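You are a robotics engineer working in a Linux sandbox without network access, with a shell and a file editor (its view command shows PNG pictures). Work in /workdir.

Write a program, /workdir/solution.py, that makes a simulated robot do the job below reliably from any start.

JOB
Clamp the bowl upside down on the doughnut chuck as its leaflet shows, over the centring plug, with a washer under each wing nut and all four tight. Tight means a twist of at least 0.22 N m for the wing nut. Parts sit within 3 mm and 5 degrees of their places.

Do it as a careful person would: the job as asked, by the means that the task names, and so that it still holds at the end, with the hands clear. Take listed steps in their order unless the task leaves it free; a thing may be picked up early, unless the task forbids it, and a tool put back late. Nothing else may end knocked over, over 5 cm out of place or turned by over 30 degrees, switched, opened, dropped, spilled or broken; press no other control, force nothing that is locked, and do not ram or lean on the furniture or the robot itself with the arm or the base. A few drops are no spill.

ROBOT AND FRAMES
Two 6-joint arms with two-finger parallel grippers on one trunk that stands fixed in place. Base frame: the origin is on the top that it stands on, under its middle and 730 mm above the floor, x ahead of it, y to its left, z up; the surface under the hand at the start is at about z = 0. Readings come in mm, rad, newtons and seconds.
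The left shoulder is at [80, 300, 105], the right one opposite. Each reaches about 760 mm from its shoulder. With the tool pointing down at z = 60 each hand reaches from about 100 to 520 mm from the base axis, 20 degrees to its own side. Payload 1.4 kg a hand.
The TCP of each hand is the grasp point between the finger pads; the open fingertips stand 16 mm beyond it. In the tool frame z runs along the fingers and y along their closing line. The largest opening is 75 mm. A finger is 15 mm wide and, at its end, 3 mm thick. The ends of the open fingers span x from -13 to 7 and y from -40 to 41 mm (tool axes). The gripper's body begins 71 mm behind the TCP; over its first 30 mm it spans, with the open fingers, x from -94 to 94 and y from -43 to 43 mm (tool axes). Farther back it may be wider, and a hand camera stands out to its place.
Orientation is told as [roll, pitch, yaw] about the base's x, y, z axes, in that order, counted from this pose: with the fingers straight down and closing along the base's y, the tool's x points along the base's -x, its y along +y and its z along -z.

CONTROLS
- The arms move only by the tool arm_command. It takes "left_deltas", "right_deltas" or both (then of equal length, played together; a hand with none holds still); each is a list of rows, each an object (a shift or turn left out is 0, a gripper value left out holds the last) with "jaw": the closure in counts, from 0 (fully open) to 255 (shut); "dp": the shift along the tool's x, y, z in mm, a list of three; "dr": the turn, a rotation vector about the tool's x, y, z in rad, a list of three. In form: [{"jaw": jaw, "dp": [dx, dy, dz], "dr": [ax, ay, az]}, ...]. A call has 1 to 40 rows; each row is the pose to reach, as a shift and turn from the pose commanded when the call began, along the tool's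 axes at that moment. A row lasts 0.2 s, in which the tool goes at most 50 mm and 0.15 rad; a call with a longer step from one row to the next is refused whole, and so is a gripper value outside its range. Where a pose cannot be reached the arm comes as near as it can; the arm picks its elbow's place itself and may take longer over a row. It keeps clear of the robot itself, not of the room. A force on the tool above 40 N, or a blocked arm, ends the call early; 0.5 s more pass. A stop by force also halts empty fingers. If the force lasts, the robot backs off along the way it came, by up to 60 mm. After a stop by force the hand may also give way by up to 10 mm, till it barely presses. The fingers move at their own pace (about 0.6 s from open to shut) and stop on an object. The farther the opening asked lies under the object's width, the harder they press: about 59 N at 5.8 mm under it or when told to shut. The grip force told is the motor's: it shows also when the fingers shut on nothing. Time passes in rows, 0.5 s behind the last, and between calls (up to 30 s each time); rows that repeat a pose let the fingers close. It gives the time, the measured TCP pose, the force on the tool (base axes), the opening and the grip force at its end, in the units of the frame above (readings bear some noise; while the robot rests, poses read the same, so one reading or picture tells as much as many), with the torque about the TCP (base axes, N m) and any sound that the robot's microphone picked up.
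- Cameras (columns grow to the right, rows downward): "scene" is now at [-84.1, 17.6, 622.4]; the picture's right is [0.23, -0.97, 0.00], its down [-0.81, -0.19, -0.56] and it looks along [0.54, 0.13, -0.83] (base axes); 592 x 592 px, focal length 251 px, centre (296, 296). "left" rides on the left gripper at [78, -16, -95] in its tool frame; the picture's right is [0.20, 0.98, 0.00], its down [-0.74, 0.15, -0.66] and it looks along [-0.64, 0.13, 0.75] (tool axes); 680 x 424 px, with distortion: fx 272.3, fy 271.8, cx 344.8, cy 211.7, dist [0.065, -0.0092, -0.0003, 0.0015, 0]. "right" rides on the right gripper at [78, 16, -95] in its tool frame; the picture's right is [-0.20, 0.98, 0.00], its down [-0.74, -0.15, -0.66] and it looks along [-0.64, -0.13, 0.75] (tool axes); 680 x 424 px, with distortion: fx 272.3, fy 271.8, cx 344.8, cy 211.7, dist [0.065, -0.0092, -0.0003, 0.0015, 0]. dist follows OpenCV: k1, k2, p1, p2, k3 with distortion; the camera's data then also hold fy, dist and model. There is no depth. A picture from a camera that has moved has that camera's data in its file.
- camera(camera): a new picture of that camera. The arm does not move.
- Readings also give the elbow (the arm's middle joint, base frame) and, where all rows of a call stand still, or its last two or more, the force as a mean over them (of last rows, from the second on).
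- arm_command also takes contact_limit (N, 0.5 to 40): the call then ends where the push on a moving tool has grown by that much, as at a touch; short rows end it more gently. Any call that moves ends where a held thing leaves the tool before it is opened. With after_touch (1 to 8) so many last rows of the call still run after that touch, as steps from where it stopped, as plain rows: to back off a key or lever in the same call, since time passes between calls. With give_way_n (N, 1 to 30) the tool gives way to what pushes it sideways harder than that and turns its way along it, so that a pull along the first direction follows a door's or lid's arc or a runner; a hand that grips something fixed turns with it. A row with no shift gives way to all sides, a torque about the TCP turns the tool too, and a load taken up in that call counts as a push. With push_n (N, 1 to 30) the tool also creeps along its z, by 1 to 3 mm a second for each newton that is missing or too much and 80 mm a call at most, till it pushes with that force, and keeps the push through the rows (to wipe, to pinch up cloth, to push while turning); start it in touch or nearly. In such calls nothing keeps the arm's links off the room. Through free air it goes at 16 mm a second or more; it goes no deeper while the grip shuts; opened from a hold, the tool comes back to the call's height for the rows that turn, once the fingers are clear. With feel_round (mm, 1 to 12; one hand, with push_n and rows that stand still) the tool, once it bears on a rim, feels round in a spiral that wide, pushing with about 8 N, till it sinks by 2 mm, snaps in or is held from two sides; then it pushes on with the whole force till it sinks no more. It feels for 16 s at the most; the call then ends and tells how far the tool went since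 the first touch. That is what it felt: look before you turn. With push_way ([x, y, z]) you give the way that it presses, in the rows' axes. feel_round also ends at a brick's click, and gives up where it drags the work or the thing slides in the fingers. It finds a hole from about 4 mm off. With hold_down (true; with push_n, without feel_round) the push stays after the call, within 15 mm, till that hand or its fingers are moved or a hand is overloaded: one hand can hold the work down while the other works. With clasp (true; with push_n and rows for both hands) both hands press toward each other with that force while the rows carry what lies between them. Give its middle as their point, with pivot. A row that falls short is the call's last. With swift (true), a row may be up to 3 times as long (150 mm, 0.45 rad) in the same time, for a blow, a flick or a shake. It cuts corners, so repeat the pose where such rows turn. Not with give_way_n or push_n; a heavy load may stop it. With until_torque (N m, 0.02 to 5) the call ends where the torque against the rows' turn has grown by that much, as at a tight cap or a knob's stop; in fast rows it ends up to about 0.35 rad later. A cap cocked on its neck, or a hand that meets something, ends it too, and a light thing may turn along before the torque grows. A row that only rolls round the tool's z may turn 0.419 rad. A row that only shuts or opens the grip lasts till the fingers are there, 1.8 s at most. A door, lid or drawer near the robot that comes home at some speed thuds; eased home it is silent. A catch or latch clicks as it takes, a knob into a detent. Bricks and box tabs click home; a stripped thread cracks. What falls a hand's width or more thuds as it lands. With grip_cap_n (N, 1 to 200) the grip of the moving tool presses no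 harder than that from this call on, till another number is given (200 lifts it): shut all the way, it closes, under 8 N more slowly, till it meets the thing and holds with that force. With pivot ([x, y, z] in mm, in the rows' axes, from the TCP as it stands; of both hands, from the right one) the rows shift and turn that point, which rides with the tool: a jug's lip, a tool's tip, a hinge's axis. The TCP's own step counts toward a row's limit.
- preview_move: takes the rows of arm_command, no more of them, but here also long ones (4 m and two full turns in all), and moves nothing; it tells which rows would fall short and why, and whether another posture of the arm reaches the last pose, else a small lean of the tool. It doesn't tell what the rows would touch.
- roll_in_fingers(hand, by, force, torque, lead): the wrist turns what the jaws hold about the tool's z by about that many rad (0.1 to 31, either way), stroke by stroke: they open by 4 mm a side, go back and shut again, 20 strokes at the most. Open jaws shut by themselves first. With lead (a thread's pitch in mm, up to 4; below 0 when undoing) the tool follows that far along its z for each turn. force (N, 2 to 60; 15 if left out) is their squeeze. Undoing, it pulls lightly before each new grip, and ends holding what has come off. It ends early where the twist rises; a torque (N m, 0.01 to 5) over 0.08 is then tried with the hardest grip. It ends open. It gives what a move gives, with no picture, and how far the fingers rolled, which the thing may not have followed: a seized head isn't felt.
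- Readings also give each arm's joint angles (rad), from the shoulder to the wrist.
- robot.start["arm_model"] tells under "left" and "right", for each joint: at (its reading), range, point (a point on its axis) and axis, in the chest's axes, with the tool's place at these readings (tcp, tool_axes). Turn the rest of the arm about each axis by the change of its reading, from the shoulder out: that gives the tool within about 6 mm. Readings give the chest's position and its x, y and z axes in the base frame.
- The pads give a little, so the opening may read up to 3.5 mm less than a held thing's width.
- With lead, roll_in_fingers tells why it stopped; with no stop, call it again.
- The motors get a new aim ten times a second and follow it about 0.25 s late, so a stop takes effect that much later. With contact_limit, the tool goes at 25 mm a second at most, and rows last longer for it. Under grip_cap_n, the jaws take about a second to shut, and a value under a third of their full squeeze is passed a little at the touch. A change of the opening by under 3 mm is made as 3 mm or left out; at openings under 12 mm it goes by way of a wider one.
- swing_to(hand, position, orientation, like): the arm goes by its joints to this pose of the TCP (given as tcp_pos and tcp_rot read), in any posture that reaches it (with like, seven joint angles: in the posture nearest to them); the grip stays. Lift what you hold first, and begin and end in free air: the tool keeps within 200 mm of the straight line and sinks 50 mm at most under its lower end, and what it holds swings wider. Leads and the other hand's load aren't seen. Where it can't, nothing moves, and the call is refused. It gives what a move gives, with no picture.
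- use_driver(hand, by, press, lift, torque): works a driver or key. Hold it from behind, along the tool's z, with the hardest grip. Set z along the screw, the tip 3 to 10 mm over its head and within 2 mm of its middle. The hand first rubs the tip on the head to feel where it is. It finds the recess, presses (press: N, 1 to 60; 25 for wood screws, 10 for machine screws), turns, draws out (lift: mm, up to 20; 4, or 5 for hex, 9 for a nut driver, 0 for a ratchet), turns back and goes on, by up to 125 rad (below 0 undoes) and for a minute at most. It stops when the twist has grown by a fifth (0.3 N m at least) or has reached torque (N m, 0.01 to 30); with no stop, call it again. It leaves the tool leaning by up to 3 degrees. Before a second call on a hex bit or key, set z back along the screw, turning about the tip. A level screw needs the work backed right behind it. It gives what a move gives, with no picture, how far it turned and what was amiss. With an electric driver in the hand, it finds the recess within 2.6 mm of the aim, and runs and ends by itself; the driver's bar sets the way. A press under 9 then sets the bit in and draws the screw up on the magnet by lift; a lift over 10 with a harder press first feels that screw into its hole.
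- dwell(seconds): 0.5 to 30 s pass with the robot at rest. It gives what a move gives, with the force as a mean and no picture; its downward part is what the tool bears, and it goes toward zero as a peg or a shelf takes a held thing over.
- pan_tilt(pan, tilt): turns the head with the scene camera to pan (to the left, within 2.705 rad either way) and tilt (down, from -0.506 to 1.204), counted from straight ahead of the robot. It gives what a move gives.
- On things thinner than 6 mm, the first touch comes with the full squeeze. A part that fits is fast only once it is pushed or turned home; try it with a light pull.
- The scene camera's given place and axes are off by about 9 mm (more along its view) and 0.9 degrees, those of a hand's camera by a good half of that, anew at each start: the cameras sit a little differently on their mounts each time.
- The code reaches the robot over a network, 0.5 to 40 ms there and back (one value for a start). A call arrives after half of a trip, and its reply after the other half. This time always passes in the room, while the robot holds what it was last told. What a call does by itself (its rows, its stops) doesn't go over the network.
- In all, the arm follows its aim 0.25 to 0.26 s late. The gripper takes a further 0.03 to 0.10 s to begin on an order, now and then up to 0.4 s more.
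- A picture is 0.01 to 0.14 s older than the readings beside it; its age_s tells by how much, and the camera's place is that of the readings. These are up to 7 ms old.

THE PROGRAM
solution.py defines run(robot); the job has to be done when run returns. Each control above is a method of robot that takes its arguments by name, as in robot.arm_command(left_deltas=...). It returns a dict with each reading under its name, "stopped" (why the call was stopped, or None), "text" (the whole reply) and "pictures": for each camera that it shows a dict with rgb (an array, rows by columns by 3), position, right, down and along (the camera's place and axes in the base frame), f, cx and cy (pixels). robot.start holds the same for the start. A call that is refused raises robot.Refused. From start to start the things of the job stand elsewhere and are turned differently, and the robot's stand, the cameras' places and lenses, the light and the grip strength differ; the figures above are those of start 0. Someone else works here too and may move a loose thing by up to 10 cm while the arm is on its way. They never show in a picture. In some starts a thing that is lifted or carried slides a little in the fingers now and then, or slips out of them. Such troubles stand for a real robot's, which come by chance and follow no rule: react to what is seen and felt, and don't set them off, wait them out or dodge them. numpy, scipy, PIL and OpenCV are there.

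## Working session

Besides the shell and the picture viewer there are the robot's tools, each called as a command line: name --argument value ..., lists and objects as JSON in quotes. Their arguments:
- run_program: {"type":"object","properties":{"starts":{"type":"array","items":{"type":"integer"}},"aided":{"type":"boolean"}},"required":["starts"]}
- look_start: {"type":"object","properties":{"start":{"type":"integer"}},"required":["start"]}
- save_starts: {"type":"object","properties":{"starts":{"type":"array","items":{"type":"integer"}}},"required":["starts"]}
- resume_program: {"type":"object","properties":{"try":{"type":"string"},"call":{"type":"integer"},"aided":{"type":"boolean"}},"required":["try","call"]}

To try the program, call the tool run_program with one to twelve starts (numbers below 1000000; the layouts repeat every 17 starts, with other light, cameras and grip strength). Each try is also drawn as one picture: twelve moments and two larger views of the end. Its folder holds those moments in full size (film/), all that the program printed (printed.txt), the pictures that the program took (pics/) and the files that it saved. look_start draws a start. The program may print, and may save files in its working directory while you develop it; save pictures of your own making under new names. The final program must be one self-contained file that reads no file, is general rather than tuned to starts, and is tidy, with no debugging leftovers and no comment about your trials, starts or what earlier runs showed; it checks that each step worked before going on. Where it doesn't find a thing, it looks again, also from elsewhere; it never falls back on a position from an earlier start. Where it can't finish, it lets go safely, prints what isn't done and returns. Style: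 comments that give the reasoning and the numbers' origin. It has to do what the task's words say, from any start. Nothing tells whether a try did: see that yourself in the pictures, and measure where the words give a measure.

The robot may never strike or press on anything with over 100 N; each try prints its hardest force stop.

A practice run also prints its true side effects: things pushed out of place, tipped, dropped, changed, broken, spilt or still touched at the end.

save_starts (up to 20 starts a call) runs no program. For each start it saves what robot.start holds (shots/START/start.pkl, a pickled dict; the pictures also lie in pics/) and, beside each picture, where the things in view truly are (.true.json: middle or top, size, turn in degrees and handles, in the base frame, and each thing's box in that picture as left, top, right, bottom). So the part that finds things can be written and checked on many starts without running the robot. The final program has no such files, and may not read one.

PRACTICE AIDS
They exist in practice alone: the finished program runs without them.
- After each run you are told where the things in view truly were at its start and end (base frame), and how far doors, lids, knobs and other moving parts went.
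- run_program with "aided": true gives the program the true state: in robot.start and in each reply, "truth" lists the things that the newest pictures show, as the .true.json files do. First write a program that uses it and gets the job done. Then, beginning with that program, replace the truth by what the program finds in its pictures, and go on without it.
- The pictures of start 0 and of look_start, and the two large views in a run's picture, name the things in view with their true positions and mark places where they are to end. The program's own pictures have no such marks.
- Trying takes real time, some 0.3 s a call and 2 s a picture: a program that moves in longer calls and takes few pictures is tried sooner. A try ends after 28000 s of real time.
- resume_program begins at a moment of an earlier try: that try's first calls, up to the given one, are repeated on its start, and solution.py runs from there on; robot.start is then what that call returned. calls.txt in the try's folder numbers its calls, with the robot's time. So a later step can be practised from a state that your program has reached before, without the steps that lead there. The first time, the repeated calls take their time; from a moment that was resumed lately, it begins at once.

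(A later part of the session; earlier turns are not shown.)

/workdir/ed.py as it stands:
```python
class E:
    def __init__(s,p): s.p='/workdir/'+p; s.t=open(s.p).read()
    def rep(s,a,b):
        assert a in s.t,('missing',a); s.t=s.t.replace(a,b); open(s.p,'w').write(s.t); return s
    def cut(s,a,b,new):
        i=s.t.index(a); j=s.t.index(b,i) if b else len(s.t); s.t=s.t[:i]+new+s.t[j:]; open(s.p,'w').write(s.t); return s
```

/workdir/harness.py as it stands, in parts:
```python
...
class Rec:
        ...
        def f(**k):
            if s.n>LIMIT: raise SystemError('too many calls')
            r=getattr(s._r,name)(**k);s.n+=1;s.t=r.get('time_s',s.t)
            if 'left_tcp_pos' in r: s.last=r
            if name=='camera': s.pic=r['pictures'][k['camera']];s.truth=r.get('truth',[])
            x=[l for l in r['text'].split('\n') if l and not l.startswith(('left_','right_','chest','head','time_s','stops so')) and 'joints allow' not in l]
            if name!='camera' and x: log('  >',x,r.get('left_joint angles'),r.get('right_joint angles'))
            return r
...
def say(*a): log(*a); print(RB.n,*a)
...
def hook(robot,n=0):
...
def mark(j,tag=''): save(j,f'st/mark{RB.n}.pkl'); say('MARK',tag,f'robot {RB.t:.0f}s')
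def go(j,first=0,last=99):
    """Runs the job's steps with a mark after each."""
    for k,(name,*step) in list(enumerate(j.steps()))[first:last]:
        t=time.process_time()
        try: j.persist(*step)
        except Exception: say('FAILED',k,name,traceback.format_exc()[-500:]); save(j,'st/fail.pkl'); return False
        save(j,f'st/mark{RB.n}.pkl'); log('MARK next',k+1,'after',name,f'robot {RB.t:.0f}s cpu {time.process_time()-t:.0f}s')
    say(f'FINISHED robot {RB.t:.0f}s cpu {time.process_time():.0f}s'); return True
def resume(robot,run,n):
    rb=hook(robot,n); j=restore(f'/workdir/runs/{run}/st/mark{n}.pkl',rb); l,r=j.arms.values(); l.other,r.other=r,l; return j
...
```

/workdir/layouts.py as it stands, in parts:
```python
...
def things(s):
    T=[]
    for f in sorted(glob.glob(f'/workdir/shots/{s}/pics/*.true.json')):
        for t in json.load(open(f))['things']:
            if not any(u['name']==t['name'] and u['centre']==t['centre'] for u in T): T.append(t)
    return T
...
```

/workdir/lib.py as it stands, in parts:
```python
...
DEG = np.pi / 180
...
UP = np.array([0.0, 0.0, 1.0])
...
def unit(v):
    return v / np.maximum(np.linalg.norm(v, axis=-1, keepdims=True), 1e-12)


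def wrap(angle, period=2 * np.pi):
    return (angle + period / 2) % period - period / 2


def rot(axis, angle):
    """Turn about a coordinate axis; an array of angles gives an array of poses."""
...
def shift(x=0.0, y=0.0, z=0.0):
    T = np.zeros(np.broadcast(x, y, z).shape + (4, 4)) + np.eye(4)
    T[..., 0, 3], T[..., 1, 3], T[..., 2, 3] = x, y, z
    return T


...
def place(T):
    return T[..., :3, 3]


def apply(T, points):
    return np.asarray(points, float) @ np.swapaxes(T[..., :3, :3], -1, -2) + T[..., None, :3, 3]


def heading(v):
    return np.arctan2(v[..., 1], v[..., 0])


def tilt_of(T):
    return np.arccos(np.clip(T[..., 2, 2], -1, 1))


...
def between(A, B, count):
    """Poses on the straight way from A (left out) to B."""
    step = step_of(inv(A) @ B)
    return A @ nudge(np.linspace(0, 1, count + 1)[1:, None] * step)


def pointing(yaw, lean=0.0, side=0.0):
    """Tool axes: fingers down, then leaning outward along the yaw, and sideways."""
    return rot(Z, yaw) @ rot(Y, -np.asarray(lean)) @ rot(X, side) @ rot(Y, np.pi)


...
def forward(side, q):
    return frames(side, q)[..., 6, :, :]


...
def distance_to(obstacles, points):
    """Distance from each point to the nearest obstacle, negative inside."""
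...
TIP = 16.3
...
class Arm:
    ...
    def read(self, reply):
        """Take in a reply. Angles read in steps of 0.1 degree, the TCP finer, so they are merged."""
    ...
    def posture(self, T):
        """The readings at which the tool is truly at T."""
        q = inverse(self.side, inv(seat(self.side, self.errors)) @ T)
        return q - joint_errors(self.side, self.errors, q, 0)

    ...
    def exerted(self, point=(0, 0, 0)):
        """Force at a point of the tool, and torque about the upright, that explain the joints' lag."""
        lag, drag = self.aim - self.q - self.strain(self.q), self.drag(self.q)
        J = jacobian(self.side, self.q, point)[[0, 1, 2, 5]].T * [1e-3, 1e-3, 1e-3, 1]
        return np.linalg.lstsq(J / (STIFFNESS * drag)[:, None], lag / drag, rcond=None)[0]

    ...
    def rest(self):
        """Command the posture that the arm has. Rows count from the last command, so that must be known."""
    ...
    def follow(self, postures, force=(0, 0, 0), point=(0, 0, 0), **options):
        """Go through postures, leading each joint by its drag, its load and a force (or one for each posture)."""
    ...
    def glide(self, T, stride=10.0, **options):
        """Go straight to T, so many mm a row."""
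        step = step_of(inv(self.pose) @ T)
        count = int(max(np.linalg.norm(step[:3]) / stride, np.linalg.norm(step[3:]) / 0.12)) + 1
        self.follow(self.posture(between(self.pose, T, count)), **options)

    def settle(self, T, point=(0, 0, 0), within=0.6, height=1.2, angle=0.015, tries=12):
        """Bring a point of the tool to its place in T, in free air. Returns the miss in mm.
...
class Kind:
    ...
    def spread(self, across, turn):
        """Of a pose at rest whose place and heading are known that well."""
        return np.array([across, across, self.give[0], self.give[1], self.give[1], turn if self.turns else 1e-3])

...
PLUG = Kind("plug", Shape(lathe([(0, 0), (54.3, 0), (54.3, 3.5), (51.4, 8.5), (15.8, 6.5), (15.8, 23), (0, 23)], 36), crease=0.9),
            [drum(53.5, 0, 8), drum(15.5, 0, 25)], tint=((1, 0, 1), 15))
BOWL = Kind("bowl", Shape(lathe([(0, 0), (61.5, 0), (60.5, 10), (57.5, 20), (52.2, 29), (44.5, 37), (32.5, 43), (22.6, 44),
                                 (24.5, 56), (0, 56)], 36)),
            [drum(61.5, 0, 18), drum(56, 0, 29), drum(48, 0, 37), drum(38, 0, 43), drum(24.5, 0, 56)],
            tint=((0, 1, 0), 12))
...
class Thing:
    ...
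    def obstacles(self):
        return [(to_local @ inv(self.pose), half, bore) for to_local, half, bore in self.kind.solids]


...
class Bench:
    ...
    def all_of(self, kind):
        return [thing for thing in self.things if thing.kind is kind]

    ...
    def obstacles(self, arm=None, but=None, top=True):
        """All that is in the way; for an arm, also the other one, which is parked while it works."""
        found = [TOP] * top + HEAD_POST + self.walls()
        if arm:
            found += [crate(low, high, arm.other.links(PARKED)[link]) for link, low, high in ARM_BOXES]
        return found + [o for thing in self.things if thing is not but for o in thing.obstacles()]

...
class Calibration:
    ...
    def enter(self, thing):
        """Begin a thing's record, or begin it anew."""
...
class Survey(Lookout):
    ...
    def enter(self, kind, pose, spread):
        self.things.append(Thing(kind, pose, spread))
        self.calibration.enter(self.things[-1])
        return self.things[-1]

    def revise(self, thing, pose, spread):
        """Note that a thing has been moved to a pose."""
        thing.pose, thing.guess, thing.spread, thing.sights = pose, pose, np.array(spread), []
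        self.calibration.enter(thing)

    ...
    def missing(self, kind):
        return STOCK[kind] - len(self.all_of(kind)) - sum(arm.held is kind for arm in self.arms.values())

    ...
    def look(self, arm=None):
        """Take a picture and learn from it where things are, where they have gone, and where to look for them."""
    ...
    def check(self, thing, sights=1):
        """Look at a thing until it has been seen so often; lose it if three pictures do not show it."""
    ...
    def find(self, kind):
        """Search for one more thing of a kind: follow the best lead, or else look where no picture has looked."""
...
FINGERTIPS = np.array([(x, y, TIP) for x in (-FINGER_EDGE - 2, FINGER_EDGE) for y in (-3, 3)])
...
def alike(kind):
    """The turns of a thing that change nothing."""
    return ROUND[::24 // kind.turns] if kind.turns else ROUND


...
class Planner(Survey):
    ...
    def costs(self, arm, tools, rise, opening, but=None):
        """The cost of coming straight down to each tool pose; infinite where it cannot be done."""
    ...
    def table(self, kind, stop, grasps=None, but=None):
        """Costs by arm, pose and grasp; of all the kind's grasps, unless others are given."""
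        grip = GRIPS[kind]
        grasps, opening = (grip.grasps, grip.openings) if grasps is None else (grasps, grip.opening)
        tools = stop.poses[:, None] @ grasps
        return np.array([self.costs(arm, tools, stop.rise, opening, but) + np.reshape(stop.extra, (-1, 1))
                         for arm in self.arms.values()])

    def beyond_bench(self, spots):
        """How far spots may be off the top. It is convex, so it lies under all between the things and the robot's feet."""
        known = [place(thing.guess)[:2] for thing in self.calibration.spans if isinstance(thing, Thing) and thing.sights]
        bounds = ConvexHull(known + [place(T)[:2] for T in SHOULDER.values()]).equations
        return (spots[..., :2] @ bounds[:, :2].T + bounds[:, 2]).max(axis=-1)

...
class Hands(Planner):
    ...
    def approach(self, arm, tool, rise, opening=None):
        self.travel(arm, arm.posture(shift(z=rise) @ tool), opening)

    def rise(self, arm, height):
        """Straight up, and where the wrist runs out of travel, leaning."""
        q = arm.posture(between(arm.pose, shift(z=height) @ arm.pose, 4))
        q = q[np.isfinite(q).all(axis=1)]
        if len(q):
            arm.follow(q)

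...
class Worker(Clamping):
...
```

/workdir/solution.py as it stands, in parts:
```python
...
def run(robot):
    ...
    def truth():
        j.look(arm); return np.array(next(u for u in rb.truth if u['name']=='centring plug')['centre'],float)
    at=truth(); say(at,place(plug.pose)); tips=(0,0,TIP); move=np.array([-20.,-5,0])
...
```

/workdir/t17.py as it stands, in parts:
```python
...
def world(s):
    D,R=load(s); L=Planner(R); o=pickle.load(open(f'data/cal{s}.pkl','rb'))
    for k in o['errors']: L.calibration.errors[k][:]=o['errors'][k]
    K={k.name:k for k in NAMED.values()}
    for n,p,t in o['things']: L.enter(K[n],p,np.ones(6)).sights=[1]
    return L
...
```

```bash
cd /workdir && cat > t45.py <<'E'
from why import *
import collections
def touching(turns, spots):
    corners = apply(turns, FINGERTIPS)
    return shift(*(spots - corners[np.arange(len(turns)), corners[..., Z].argmin(axis=1)]).T) @ turns
def one(a):
    s,kind=a
    L=world(s); thing=L.all_of(kind)[0]; out=[f'{s} {kind.name} {place(thing.pose)}']
    if kind is BOWL: L.things.remove(L.all_of(PLUG)[0])
    arm=L.arms['right' if kind is PLUG else 'left']; rad=heading(thing.middle-place(SHOULDER[arm.side]))/DEG
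    foot=kind.solids[0][1][X]
    for h in range(60,301,15):
        way=rot(Z,h*DEG)[:3,X]; row=''
        for length in range(24,161,12):
            path = thing.middle * [1, 1, 0] + np.linspace(0, length, 8)[:, None] * way + 5 * UP
            room = distance_to(L.obstacles(but=thing, top=False), path) - foot
            row+='o' if room.min()<=min(room[0],3)-2 else 'b' if L.beyond_bench(path[-1])>max(25,foot-10) else '#' if np.isfinite(L.table(kind, Stop(shift(*length * way) @ thing.pose @ alike(kind), RISE, 0), but=thing)).any() else '.'
        n=40000
        yaw, lean, roll, aslant = L.rng.uniform((-90, 30, -105, -25), (90, 86, 105, 25), (n, 4)).T * DEG
        turns = pointing(yaw, lean) @ rot(Z, roll)
        radius, height = L.rng.choice(RIMS[kind], n).T
        spots = thing.middle * [1, 1, 0] + place(rot(Z, h*DEG + aslant) @ shift(-radius - 2, 0, height))
        st=touching(turns,spots); c0=L.costs(arm,st,20,0,thing); c1=L.costs(arm,st,20,0); c2=L.costs(arm,shift(*-7*way)@st,20,0,thing)
        out.append(f'{h} inward {90-abs(wrap((h-rad-180)*DEG))/DEG:.0f} {row} {np.isfinite(c0).sum()} {np.isfinite(c1).sum()} {np.isfinite(c1+c2).sum()} {collections.Counter(radius[np.isfinite(c1+c2)].tolist())}')
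    return '\n'.join(out)
for o in Pool(2).map(one,((17,PLUG),(17,BOWL),(32,BOWL)),1): print(o)
E
export OMP_NUM_THREADS=1 OPENBLAS_NUM_THREADS=1; time python3 t45.py
```

```text
multiprocessing.pool.RemoteTraceback: 
"""
Traceback (most recent call last):
  File "/workdir/t45.py", line 8, in one
    L=world(s); thing=L.all_of(kind)[0]; out=[f'{s} {kind.name} {place(thing.pose)}']
                      ~~~~~~~~~~~~~~^^^
IndexError: list index out of range
"""

The above exception was the direct cause of the following exception:

Traceback (most recent call last):
  File "/workdir/t45.py", line 26, in <module>
    for o in Pool(2).map(one,((17,PLUG),(17,BOWL),(32,BOWL)),1): print(o)
             ~~~~~~~~~~~^^^^^^^^^^^^^^^^^^^^^^^^^^^^^^^^^^^^^^^
IndexError: list index out of range

real	0m0.605s
user	0m0.439s
sys	0m0.095s
```

```bash
cd /workdir && sed -i "s/    s,kind=a/    s,kind=a; kind=NAMED[kind]/; s/((17,PLUG),(17,BOWL),(32,BOWL))/((17,'PLUG'),(17,'BOWL'),(32,'BOWL'))/" t45.py; export OMP_NUM_THREADS=1 OPENBLAS_NUM_THREADS=1; time python3 t45.py
```

```text
17 plug [ 771.38 -101.03    0.56]
60 inward -46 ......bbbbbb 416 70 70 Counter({54: 47, 16: 23})
75 inward -31 ..........oo 292 62 62 Counter({54: 40, 16: 22})
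90 inward -16 ......oooooo 152 37 37 Counter({54: 25, 16: 12})
105 inward -1 ....oooooooo 64 18 18 Counter({54: 12, 16: 6})
120 inward 14 ...ooooooooo 13 1 1 Counter({16: 1})
135 inward 29 ...ooooooooo 3 0 0 Counter()
150 inward 44 ....oooooooo 1 0 0 Counter()
165 inward 59 .....ooooooo 1 0 0 Counter()
180 inward 74 ....######## 0 0 0 Counter()
195 inward 89 ....######## 0 0 0 Counter()
210 inward 76 ....######## 0 0 0 Counter()
225 inward 61 .....#bbbbbb 0 0 0 Counter()
240 inward 46 ....bbbbbbbb 0 0 0 Counter()
255 inward 31 ...bbbbbbbbb 0 0 0 Counter()
270 inward 16 ..bbbbbbbbbb 2 0 0 Counter()
285 inward 1 ..bbbbbbbbbb 20 4 2 Counter({16: 2})
300 inward -14 ..bbbbbbbbbb 42 10 8 Counter({16: 6, 54: 2})
17 bowl [768.09 137.28  -0.03]
60 inward -17 ..oooooooooo 47 0 0 Counter()
75 inward -2 ..oooooooooo 36 0 0 Counter()
90 inward 13 ..oooooooooo 38 0 0 Counter()
105 inward 28 ..oooooooooo 29 0 0 Counter()
120 inward 43 .#oooooooooo 25 0 0 Counter()
135 inward 58 oooooooooooo 21 0 0 Counter()
150 inward 73 oooooooooooo 13 0 0 Counter()
165 inward 88 oooooooooooo 6 0 0 Counter()
180 inward 77 oooooooooooo 0 0 0 Counter()
195 inward 62 oooooooooooo 0 0 0 Counter()
210 inward 47 oooooooooooo 3 0 0 Counter()
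225 inward 32 oooooooooooo 7 0 0 Counter()
240 inward 17 oooooooooooo 14 1 0 Counter()
255 inward 2 oooooooooooo 33 4 1 Counter({24: 1})
270 inward -13 oooooooooooo 73 8 2 Counter({24: 2})
285 inward -28 oooooooooooo 114 12 8 Counter({24: 8})
300 inward -43 .......bbbbb 108 3 2 Counter({24: 2})
32 bowl [795.49 123.19   0.02]
60 inward -16 ....oooooooo 13 0 0 Counter()
75 inward -1 ...ooooooooo 5 0 0 Counter()
90 inward 14 ...ooooooooo 3 0 0 Counter()
105 inward 29 ...ooooooooo 1 0 0 Counter()
120 inward 44 ....oooooooo 0 0 0 Counter()
135 inward 59 ...##ooooooo 0 0 0 Counter()
150 inward 74 .ooooooooooo 0 0 0 Counter()
165 inward 89 oooooooooooo 0 0 0 Counter()
180 inward 76 oooooooooooo 0 0 0 Counter()
195 inward 61 oooooooooooo 0 0 0 Counter()
210 inward 46 oooooooooooo 0 0 0 Counter()
225 inward 31 oooooooooooo 0 0 0 Counter()
240 inward 16 oooooooooooo 0 0 0 Counter()
255 inward 1 .ooooooooooo 1 0 0 Counter()
270 inward -14 .....bbbbbbb 4 0 0 Counter()
285 inward -29 ....bbbbbbbb 11 1 0 Counter()
300 inward -44 ...bbbbbbbbb 31 3 0 Counter()
real	0m49.574s
user	1m14.259s
sys	0m4.742s
```

```bash
cd /workdir && ls runs/054_start30; cat > exp_drag.py <<'E'
import sys; sys.path.insert(0,'/workdir')
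from harness import *
import harness
def run(robot):
    rb=hook(robot); j=Worker(rb)
    go(j,0,3); arm=j.arms['right']
    j.missing(PLUG) and j.find(PLUG)
    plug=j.all_of(PLUG)[0]; j.check(plug,2); mark(j)
    def truth():
        j.look(arm); return np.array(next(u for u in rb.truth if u['name']=='centring plug')['centre'],float)
    at=truth(); say(at); tips=(0,0,TIP); way=1
    for lean,roll,r,press,lead in [(25,0,0,4.5,.6),(25,0,0,4.5,.6),(45,0,0,4.5,.6),(45,0,0,4.5,.6),(45,90,0,4.5,.6),(45,90,0,4.5,.6),(45,90,35,4.5,.6),(45,90,35,4.5,.6),(45,0,35,4.5,.6),(45,0,35,4.5,.6),(45,90,0,2,.3),(45,90,0,2,.3)]:
        way=-way; move=np.array([25.*way,0,0]); opts=[]; opening=0
        plug.pose=shift(at[0],at[1],0)
        for yaw in np.arange(-180,180,15)*DEG:
          for ro in (roll,-roll):
            T=pointing(yaw,lean*DEG)@rot(Z,ro*DEG); c=apply(T,FINGERTIPS); c=c[c[:,2]<c[:,2].min()+.3].mean(0)
            T=shift(*(at*[1,1,0]+[-r,0,8 if r else 23])-c)@T
            opts.append((j.costs(arm,np.array([T,shift(*move)@T]),20,opening,plug).sum(),T))
        c,T=min(opts,key=lambda o:o[0])
        if np.isinf(c): say(lean,roll,'no'); continue
        j.approach(arm,T,20,opening); arm.glide(shift(z=6)@T); arm.settle(shift(z=6)@T,tips,within=1.5,height=2,angle=.05,tries=4)
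        arm.follow(arm.posture(np.array([T]*3)),force=-press*UP,point=tips); p0=place(arm.pose)
        arm.follow(arm.posture(between(T,shift(*move)@T,6)),force=press*(lead*unit(move)-UP),point=tips); p1=place(arm.pose); f=arm.exerted(tips)
        j.rise(arm,25); new=truth(); say(lean,roll,r,press,'tip',(p1-p0).round(),'f',f[:3].round(1),'plug',(new-at).round()); at=new
E
cp exp_drag.py solution.py
```

```text
calls.txt
film
film.png
log.txt
pics
plays.pkl
printed.txt
solution.py
st
```

run_program --starts '[32]' --aided true

```text
start 32: the program ran to its end; ended at 228 s after 103 calls; force stops 0; side effects: none; picture: runs/057_start32/film.png
truly, at the start (base frame, mm): centring plug middle [603.0, -106.0, 13.0], turned 6.0 degrees; turned bowl middle [796.0, 123.0, 28.0], turned -153.0 degrees; plywood clamp ring middle [413.0, 339.0, 15.0], turned 2.0 degrees; steel washer middle [100.0, -48.0, 19.0], turned -2.0 degrees; steel washer middle [156.0, -50.0, 19.0], turned -2.0 degrees; steel washer middle [212.0, -52.0, 19.0], turned -2.0 degrees; steel washer middle [268.0, -55.0, 19.0], turned -2.0 degrees; wing nut middle [334.0, -51.0, 6.0], turned 118.0 degrees; wing nut middle [262.0, -131.0, 6.0], turned 136.0 degrees; wing nut middle [393.0, -29.0, 6.0], turned -153.0 degrees; wing nut middle [125.0, 64.0, 6.0], turned 37.0 degrees; ring rest middle [278.0, 259.0, 8.0], turned -7.0 degrees; long peg board middle [185.0, -27.0, 11.0], turned -2.0 degrees; chuck leaflet middle [760.0, 334.0, 133.0], turned 0.0 degrees
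truly, at the end (base frame, mm): centring plug middle [571.0, -98.0, 13.0], turned 6.0 degrees; turned bowl middle [796.0, 123.0, 28.0], turned -153.0 degrees; plywood clamp ring middle [413.0, 339.0, 15.0], turned 2.0 degrees; steel washer middle [100.0, -48.0, 19.0], turned -2.0 degrees; steel washer middle [156.0, -50.0, 19.0], turned -2.0 degrees; steel washer middle [212.0, -52.0, 19.0], turned -2.0 degrees; steel washer middle [268.0, -55.0, 19.0], turned -2.0 degrees; wing nut middle [334.0, -51.0, 6.0], turned 118.0 degrees; wing nut middle [262.0, -131.0, 6.0], turned 136.0 degrees; wing nut middle [393.0, -29.0, 6.0], turned -153.0 degrees; wing nut middle [125.0, 64.0, 6.0], turned 37.0 degrees; long peg board middle [185.0, -27.0, 11.0], turned -2.0 degrees; ring rest middle [278.0, 259.0, 8.0], turned -7.0 degrees
35 FINISHED robot 142s cpu 50s
35 MARK  robot 142s
36 [ 603. -106.   13.]
36 25 0 no
36 25 0 no
43 45 0 0 4.5 tip [-25.  -2.  -0.] f [-2.5  0.4 -4.4] plug [-19.   0.   0.]
51 45 0 0 4.5 tip [32. -3. -7.] f [-0.3 -0.2 -2.2] plug [5. 2. 0.]
57 45 90 0 4.5 tip [-25.  -1.  -0.] f [-1.8  1.  -5.1] plug [-23.   0.   0.]
64 lose plug [ 566.  -104.    12.5]
64 45 90 0 4.5 tip [34.  0. -3.] f [-0.9 -1.5 -2.2] plug [9. 1. 0.]
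70 45 90 35 4.5 tip [-23.  -0.  -0.] f [-2.9  0.6 -3.6] plug [-22.  -1.   0.]
76 45 90 35 4.5 tip [29.  4. -0.] f [ 2.1 -0.8 -5.2] plug [11.  1.  0.]
82 45 0 35 4.5 tip [-21.  -0.   0.] f [-3.2  0.1 -3.3] plug [-20.   0.   0.]
89 45 0 35 4.5 tip [32.  3.  0.] f [ 0.5 -1.  -2.7] plug [17.  1.  0.]
96 45 90 0 2 tip [-21.  -3.   0.] f [-0.2  1.1 -2.8] plug [-7. -1.  0.]
103 45 90 0 2 tip [26.  4. -1.] f [-0.5 -1.3 -1. ] plug [17.  5.  0.]
```

```bash
cd /workdir && cat > padsearch.py <<'E'
from harness import *
def pad_ways(L,arm,thing,move,top,R,floor,n=100000,inset=7):
    rng=L.rng
    yaw,lean,roll,w,a,r=rng.uniform((-90,20,-105,12,-180,0),(90,86,105,40,180,1),(n,6)).T
    turns=pointing(yaw*DEG,lean*DEG)@rot(Z,roll*DEG); s=np.sign(turns[:,2,1])
    def low(y):
        c=np.stack([np.einsum('nij,nj->ni',turns[:,:3,:3],np.c_[np.full(n,x),y,np.full(n,TIP)]) for x in (-7,5)],1)
        return c[np.arange(n),c[...,2].argmin(1)]
    up,lo=low(s*w/2),low(-s*(w/2+3))
    spot=thing.middle*[1,1,0]+place(rot(Z,a*DEG)@shift((R-inset)*np.sqrt(r),0,top))
    st=shift(*(spot-up).T)@turns; lo=spot-up+lo
    ok=(distance_to(thing.obstacles(),lo)>3)&(np.abs(turns[:,2,1])>.3)
    st,w,spot=st[ok],w[ok],spot[ok]
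    c=L.costs(arm,st,20,w)+L.costs(arm,shift(*move)@st,20,w,thing)
    return st,w,spot,c
if __name__=='__main__':
  from why import *
  for s,kind,top,R,mv in ((17,PLUG,23,16,(-60,-15,0)),(17,BOWL,56,24,(-18,31,0)),(32,BOWL,56,24,(-42,42,0))):
    L=world(s); t=L.all_of(kind)[0]
    if kind is BOWL: L.things.remove(L.all_of(PLUG)[0])
    for m in (0,1):
        st,w,spot,c=pad_ways(L,L.arms['right' if kind is PLUG else 'left'],t,m*np.array(mv),top,R,0,400000); k=np.argmin(c); T=st[k]
        print(s,kind.name,len(c),np.isfinite(c).sum(),f'{c[k]:.1f} w {w[k]:.0f} lean {180-tilt_of(T)/DEG:.0f} roll {np.arctan2(T[2,1],-T[2,0])/DEG:.0f}',spot[k]-t.middle)
E
time python3 padsearch.py
```

```text
17 plug 95617 0 inf w 39 lean 45 roll 104 [ 2.86  6.67 10.94]
17 plug 95862 2 6.4 w 13 lean 66 roll 45 [-1.43 -7.52 10.94]
17 bowl 18140 5 6.1 w 20 lean 68 roll -20 [-11.42  11.95  28.03]
17 bowl 17983 0 inf w 32 lean 39 roll 47 [10.26 -6.58 28.03]
32 bowl 17872 0 inf w 15 lean 82 roll -28 [11.27 11.87 27.98]
32 bowl 17695 0 inf w 32 lean 39 roll 47 [10.26 -6.58 27.98]
real	0m14.248s
user	0m20.442s
sys	0m1.848s
```

```bash
cd /workdir && cat > exp_drag.py <<'E'
import sys; sys.path.insert(0,'/workdir')
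from harness import *
import harness
def way_to_drag(self, thing, move, count, back):
        def touching(turns, spots):
            corners = apply(turns, FINGERTIPS)
            return shift(*(spots - corners[np.arange(len(turns)), corners[..., Z].argmin(axis=1)]).T) @ turns
        yaw, lean, roll, aside = self.rng.uniform((-180, -30, -105, -20), (180, 86, 105, 20), (count, 4)).T * DEG
        turns = pointing(yaw, lean) @ rot(Z, roll)
        spots = place(thing.pose) + place(rot(Z, heading(move) + aside) @ shift(back[0], 0, back[1]))
        starts = touching(turns, spots); arm=self.arms['right']
        c=self.costs(arm,starts,20,0,thing)+self.costs(arm,shift(*move)@starts,20,0,thing)
        return starts[np.argmin(c)]
def run(robot):
    j=resume(robot,'052_start17',35); rb=harness.RB; arm=j.arms['right']
    plug=j.enter(PLUG,shift(772,-102,0),PLUG.spread(4,1)); j.check(plug,2)
    def truth():
        j.look(arm); return np.array(next(u for u in rb.truth if u['name']=='centring plug')['centre'],float)
    at=truth(); say(at,place(plug.pose)); tips=(0,0,TIP); move=np.array([-15.,-4,0])
    for back,press,lead in [((30,7.7),6,.45),((30,7.7),7,.45),((30,7.7),6,None),((30,7.7),10,None)]:
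      try:
        start=way_to_drag(j,plug,move,20000,back); end=shift(*move)@start
        j.approach(arm,start,20,0); arm.glide(shift(z=6)@start); arm.settle(shift(z=6)@start,tips,within=1.5,height=2,angle=.05,tries=4)
        def show(t): say(t,(apply(arm.pose,FINGERTIPS)[apply(arm.pose,FINGERTIPS)[:,2].argmin()]-at*[1,1,0]).round(1),rb.last['right_wrist_force'],((arm.aim-arm.q)*1e3).round()[1:4],(truth()-at).round(),f'q2 {arm.q[2]:.2f} lead {np.linalg.norm(place(forward("right",arm.aim)-forward("right",arm.q))):.0f}')
        say(back,press,lead,f'lean {180-tilt_of(start)/DEG:.0f} roll {np.arctan2(start[2,1],-start[2,0])/DEG:.0f}')
        if lead is None:
            arm.follow(arm.posture(np.array([start]*3)),force=-1*UP,point=tips)
            R=forward('right',arm.aim)[:3,:3]
            r=rb.arm_command(right_deltas=[{'dp':(R.T@move*s*2.5).tolist()} for s in np.r_[np.zeros(22),np.linspace(0,1,18)]],push_n=press,push_way=(-R[2]).tolist()); arm.read(r); show('push')
            arm.rest()
        else:
            arm.follow(arm.posture(np.array([start]*8)),force=-np.outer(np.linspace(0,press,8),UP),point=tips); show('press')
            way=between(start,end,8); F=press*(np.outer(np.minimum(np.arange(1,9)/3,1),lead*unit(move))-UP)
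            for k in (0,4): arm.follow(arm.posture(way[k:k+4]),force=F[k:k+4],point=tips); show('drag')
      except Setback: pass
      j.rise(arm,20); at=truth(); j.revise(plug,shift(at[0],at[1],0),PLUG.spread(1,1)); j.look(arm)
E
cp exp_drag.py solution.py
```

```text
(no output)
```

resume_program --try "052_start17" --call 35 --aided true

```text
start 17: the program ran to its end; ended at 205 s after 45 calls; force stops 0; side effects: none; picture: runs/058_start17/film.png
truly, at the start (base frame, mm): centring plug middle [771.0, -101.0, 13.0], turned 104.0 degrees; turned bowl middle [768.0, 138.0, 28.0], turned 145.0 degrees; plywood clamp ring middle [302.0, 237.0, 19.0], turned -9.0 degrees; steel washer middle [117.0, -44.0, 19.0], turned 7.0 degrees; steel washer middle [172.0, -37.0, 19.0], turned 7.0 degrees; steel washer middle [228.0, -31.0, 19.0], turned 7.0 degrees; steel washer middle [284.0, -24.0, 19.0], turned 7.0 degrees; wing nut middle [380.0, -68.0, 6.0], turned -85.0 degrees; wing nut middle [450.0, 123.0, 6.0], turned -149.0 degrees; wing nut middle [329.0, -46.0, 6.0], turned 115.0 degrees; wing nut middle [161.0, -109.0, 6.0], turned -162.0 degrees; ring rest middle [222.0, 262.0, 8.0], turned -8.0 degrees; long peg board middle [197.0, -10.0, 11.0], turned 7.0 degrees; chuck leaflet middle [760.0, 334.0, 133.0], turned 0.0 degrees
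truly, at the end (base frame, mm): centring plug middle [789.0, -95.0, 13.0], turned 107.0 degrees; turned bowl middle [768.0, 138.0, 28.0], turned 145.0 degrees; plywood clamp ring middle [302.0, 237.0, 19.0], turned -9.0 degrees; steel washer middle [117.0, -44.0, 19.0], turned 7.0 degrees; steel washer middle [172.0, -37.0, 19.0], turned 7.0 degrees; steel washer middle [228.0, -31.0, 19.0], turned 7.0 degrees; steel washer middle [284.0, -24.0, 19.0], turned 7.0 degrees; wing nut middle [380.0, -68.0, 6.0], turned -85.0 degrees; wing nut middle [450.0, 123.0, 6.0], turned -149.0 degrees; wing nut middle [329.0, -46.0, 6.0], turned 115.0 degrees; wing nut middle [161.0, -109.0, 6.0], turned -162.0 degrees; ring rest middle [222.0, 262.0, 8.0], turned -8.0 degrees; chuck leaflet middle [760.0, 334.0, 133.0], turned 0.0 degrees
40 [ 771. -101.   13.] [ 772.47 -101.97    0.03]
42 (30, 7.7) 6 0.45 lean 49 roll 92
44 press [-29.5  -9.2   5.3] [5.2, 1.3, 5.5] [ 65.   2. 131.] [0. 0. 0.] q2 0.63 lead 74
46 drag [-38.9 -10.9   5.3] [5.9, 1.0, 5.7] [ 50.  30. 149.] [0. 0. 0.] q2 0.76 lead 81
48 drag [-45.2 -12.1   5.8] [5.2, 1.9, 5.8] [ 48.  28. 161.] [0. 0. 0.] q2 0.88 lead 81
57 (30, 7.7) 7 0.45 lean 50 roll 94
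59 press [-31.6  -4.    4.6] [4.9, 0.7, 6.1] [ 65.  29. 129.] [0. 0. 0.] q2 0.64 lead 85
60 SETBACK the right arm stopped short (stopped in row 4 (right hand): the arm was blocked (hand on s
65 SETBACK the right arm stopped short (out of reach)
73 (30, 7.7) 10 None lean 50 roll -90
76 push [-23.6  -8.7  11.8] [2.3, 0.7, 0.1] [ 116. -427.  606.] [18.  6.  0.] q2 1.11 lead 15
```

```bash
cd /workdir && python3 - <<'E'
from ed import E
e=E('exp_drag.py').cut("    for back,press,lead in",None,'''    for h,r,press,lead in [(105,30,5,.45),(285,30,5,.45),(150,30,5,.45),(240,30,5,.45),(180,30,5,.45),(195,30,2.5,.45),(195,30,5,1.),(195,22,5,0),(195,45,5,.45)]:
      try:
        move=rot(Z,h*DEG)[:3,0]*12
        start=way_to_drag(j,plug,move,20000,(r,7.7)); end=shift(*move)@start
        j.approach(arm,start,20,0); arm.glide(shift(z=6)@start); arm.settle(shift(z=6)@start,tips,within=1.5,height=2,angle=.05,tries=4)
        def show(t): say(t,(apply(arm.pose,FINGERTIPS)[apply(arm.pose,FINGERTIPS)[:,2].argmin()]-at*[1,1,0]).round(1),rb.last['right_wrist_force'],(truth()-at).round())
        say(h,r,press,lead,f'lean {180-tilt_of(start)/DEG:.0f} roll {np.arctan2(start[2,1],-start[2,0])/DEG:.0f}')
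        arm.follow(arm.posture(np.array([start]*5)),force=-np.outer(np.linspace(0,press,5),UP),point=tips); show('press')
        way=between(start,end,8); F=press*(np.outer(np.minimum(np.arange(1,9)/3,1),lead*unit(move))-UP)
        arm.follow(arm.posture(way),force=F,point=tips); show('drag')
      except Setback: pass
      j.rise(arm,20); at=truth(); j.revise(plug,shift(at[0],at[1],0),PLUG.spread(1,1)); j.look(arm)
''').rep("place(rot(Z, heading(move) + aside)","place(rot(Z, 195*DEG + aside)")
E
cp exp_drag.py solution.py
```

```text
(no output)
```

resume_program --try "052_start17" --call 35 --aided true

```text
start 17: the program ran to its end; ended at 264 s after 108 calls; force stops 0; side effects: none; picture: runs/059_start17/film.png
truly, at the start (base frame, mm): centring plug middle [771.0, -101.0, 13.0], turned 104.0 degrees; turned bowl middle [768.0, 138.0, 28.0], turned 145.0 degrees; plywood clamp ring middle [302.0, 237.0, 19.0], turned -9.0 degrees; steel washer middle [117.0, -44.0, 19.0], turned 7.0 degrees; steel washer middle [172.0, -37.0, 19.0], turned 7.0 degrees; steel washer middle [228.0, -31.0, 19.0], turned 7.0 degrees; steel washer middle [284.0, -24.0, 19.0], turned 7.0 degrees; wing nut middle [380.0, -68.0, 6.0], turned -85.0 degrees; wing nut middle [450.0, 123.0, 6.0], turned -149.0 degrees; wing nut middle [329.0, -46.0, 6.0], turned 115.0 degrees; wing nut middle [161.0, -109.0, 6.0], turned -162.0 degrees; ring rest middle [222.0, 262.0, 8.0], turned -8.0 degrees; long peg board middle [197.0, -10.0, 11.0], turned 7.0 degrees; chuck leaflet middle [760.0, 334.0, 133.0], turned 0.0 degrees
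truly, at the end (base frame, mm): centring plug middle [773.0, -105.0, 13.0], turned 105.0 degrees; turned bowl middle [768.0, 138.0, 28.0], turned 145.0 degrees; plywood clamp ring middle [302.0, 237.0, 19.0], turned -9.0 degrees; steel washer middle [117.0, -44.0, 19.0], turned 7.0 degrees; steel washer middle [172.0, -37.0, 19.0], turned 7.0 degrees; steel washer middle [228.0, -31.0, 19.0], turned 7.0 degrees; steel washer middle [284.0, -24.0, 19.0], turned 7.0 degrees; wing nut middle [380.0, -68.0, 6.0], turned -85.0 degrees; wing nut middle [450.0, 123.0, 6.0], turned -149.0 degrees; wing nut middle [329.0, -46.0, 6.0], turned 115.0 degrees; wing nut middle [161.0, -109.0, 6.0], turned -162.0 degrees; ring rest middle [222.0, 262.0, 8.0], turned -8.0 degrees; chuck leaflet middle [760.0, 334.0, 133.0], turned 0.0 degrees
40 [ 771. -101.   13.] [ 772.39 -101.87    0.05]
46 105 30 5 0.45 lean 50 roll 98
48 press [-30.   -6.    4.8] [-6.5, -1.6, 3.7] [0. 0. 0.]
50 drag [-34.4  14.    6. ] [5.3, -0.3, 4.8] [0. 1. 0.]
59 285 30 5 0.45 lean 50 roll 94
61 press [-31.9  -3.    4.7] [3.1, 1.4, 3.5] [0. 0. 0.]
63 drag [-23.9 -28.3   4.4] [-5.8, -0.5, 3.1] [ 2. -5.  0.]
65 lose plug [ 771.38 -100.06   12.56]
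70 150 30 5 0.45 lean 48 roll -95
72 press [-30.2  -7.6   4.7] [-2.0, 0.1, 4.9] [0. 0. 0.]
74 drag [-40.6  -2.6   5.1] [5.9, 0.2, 4.5] [0. 0. 0.]
82 240 30 5 0.45 lean 50 roll -90
84 press [-30.9  -9.    5.4] [4.7, 1.8, 5.0] [0. 0. 0.]
86 drag [-33.9 -29.6   5.3] [10.7, 3.3, 3.6] [0. 0. 0.]
93 180 30 5 0.45 lean 49 roll -87
95 press [-29.8  -7.2   5.4] [9.1, 2.5, 4.2] [0. 0. 0.]
97 drag [-44.5  -6.6   4.9] [7.0, 0.7, 4.3] [0. 0. 0.]
103 195 30 2.5 0.45 lean 49 roll -92
105 press [-31.6  -2.9   5.7] [-12.6, -4.6, 1.1] [0. 0. 0.]
107 drag [-42.   -5.8   6.3] [5.1, 2.6, 2.6] [0. 0. 0.]
113 195 30 5 1.0 lean 49 roll 88
115 press [-31.6  -6.2   5.4] [2.9, 0.4, 4.8] [0. 0. 0.]
117 drag [-48.9  -8.6   4.7] [8.3, 2.5, 4.6] [0. 0. 0.]
126 195 22 5 0 lean 53 roll -83
128 press [-24.4  -7.7   4.6] [-7.5, -1.7, 4.3] [0. 0. 0.]
130 drag [-31.9  -9.8   5.3] [6.3, 1.4, 3.5] [0. 0. 0.]
136 195 45 5 0.45 lean 46 roll 88
138 press [-46.7  -6.6   5.1] [-6.4, -1.4, 4.9] [0. 0. 0.]
140 drag [-60.6  -9.2  -3.4] [8.5, 2.3, 3.2] [1. 0. 0.]
```

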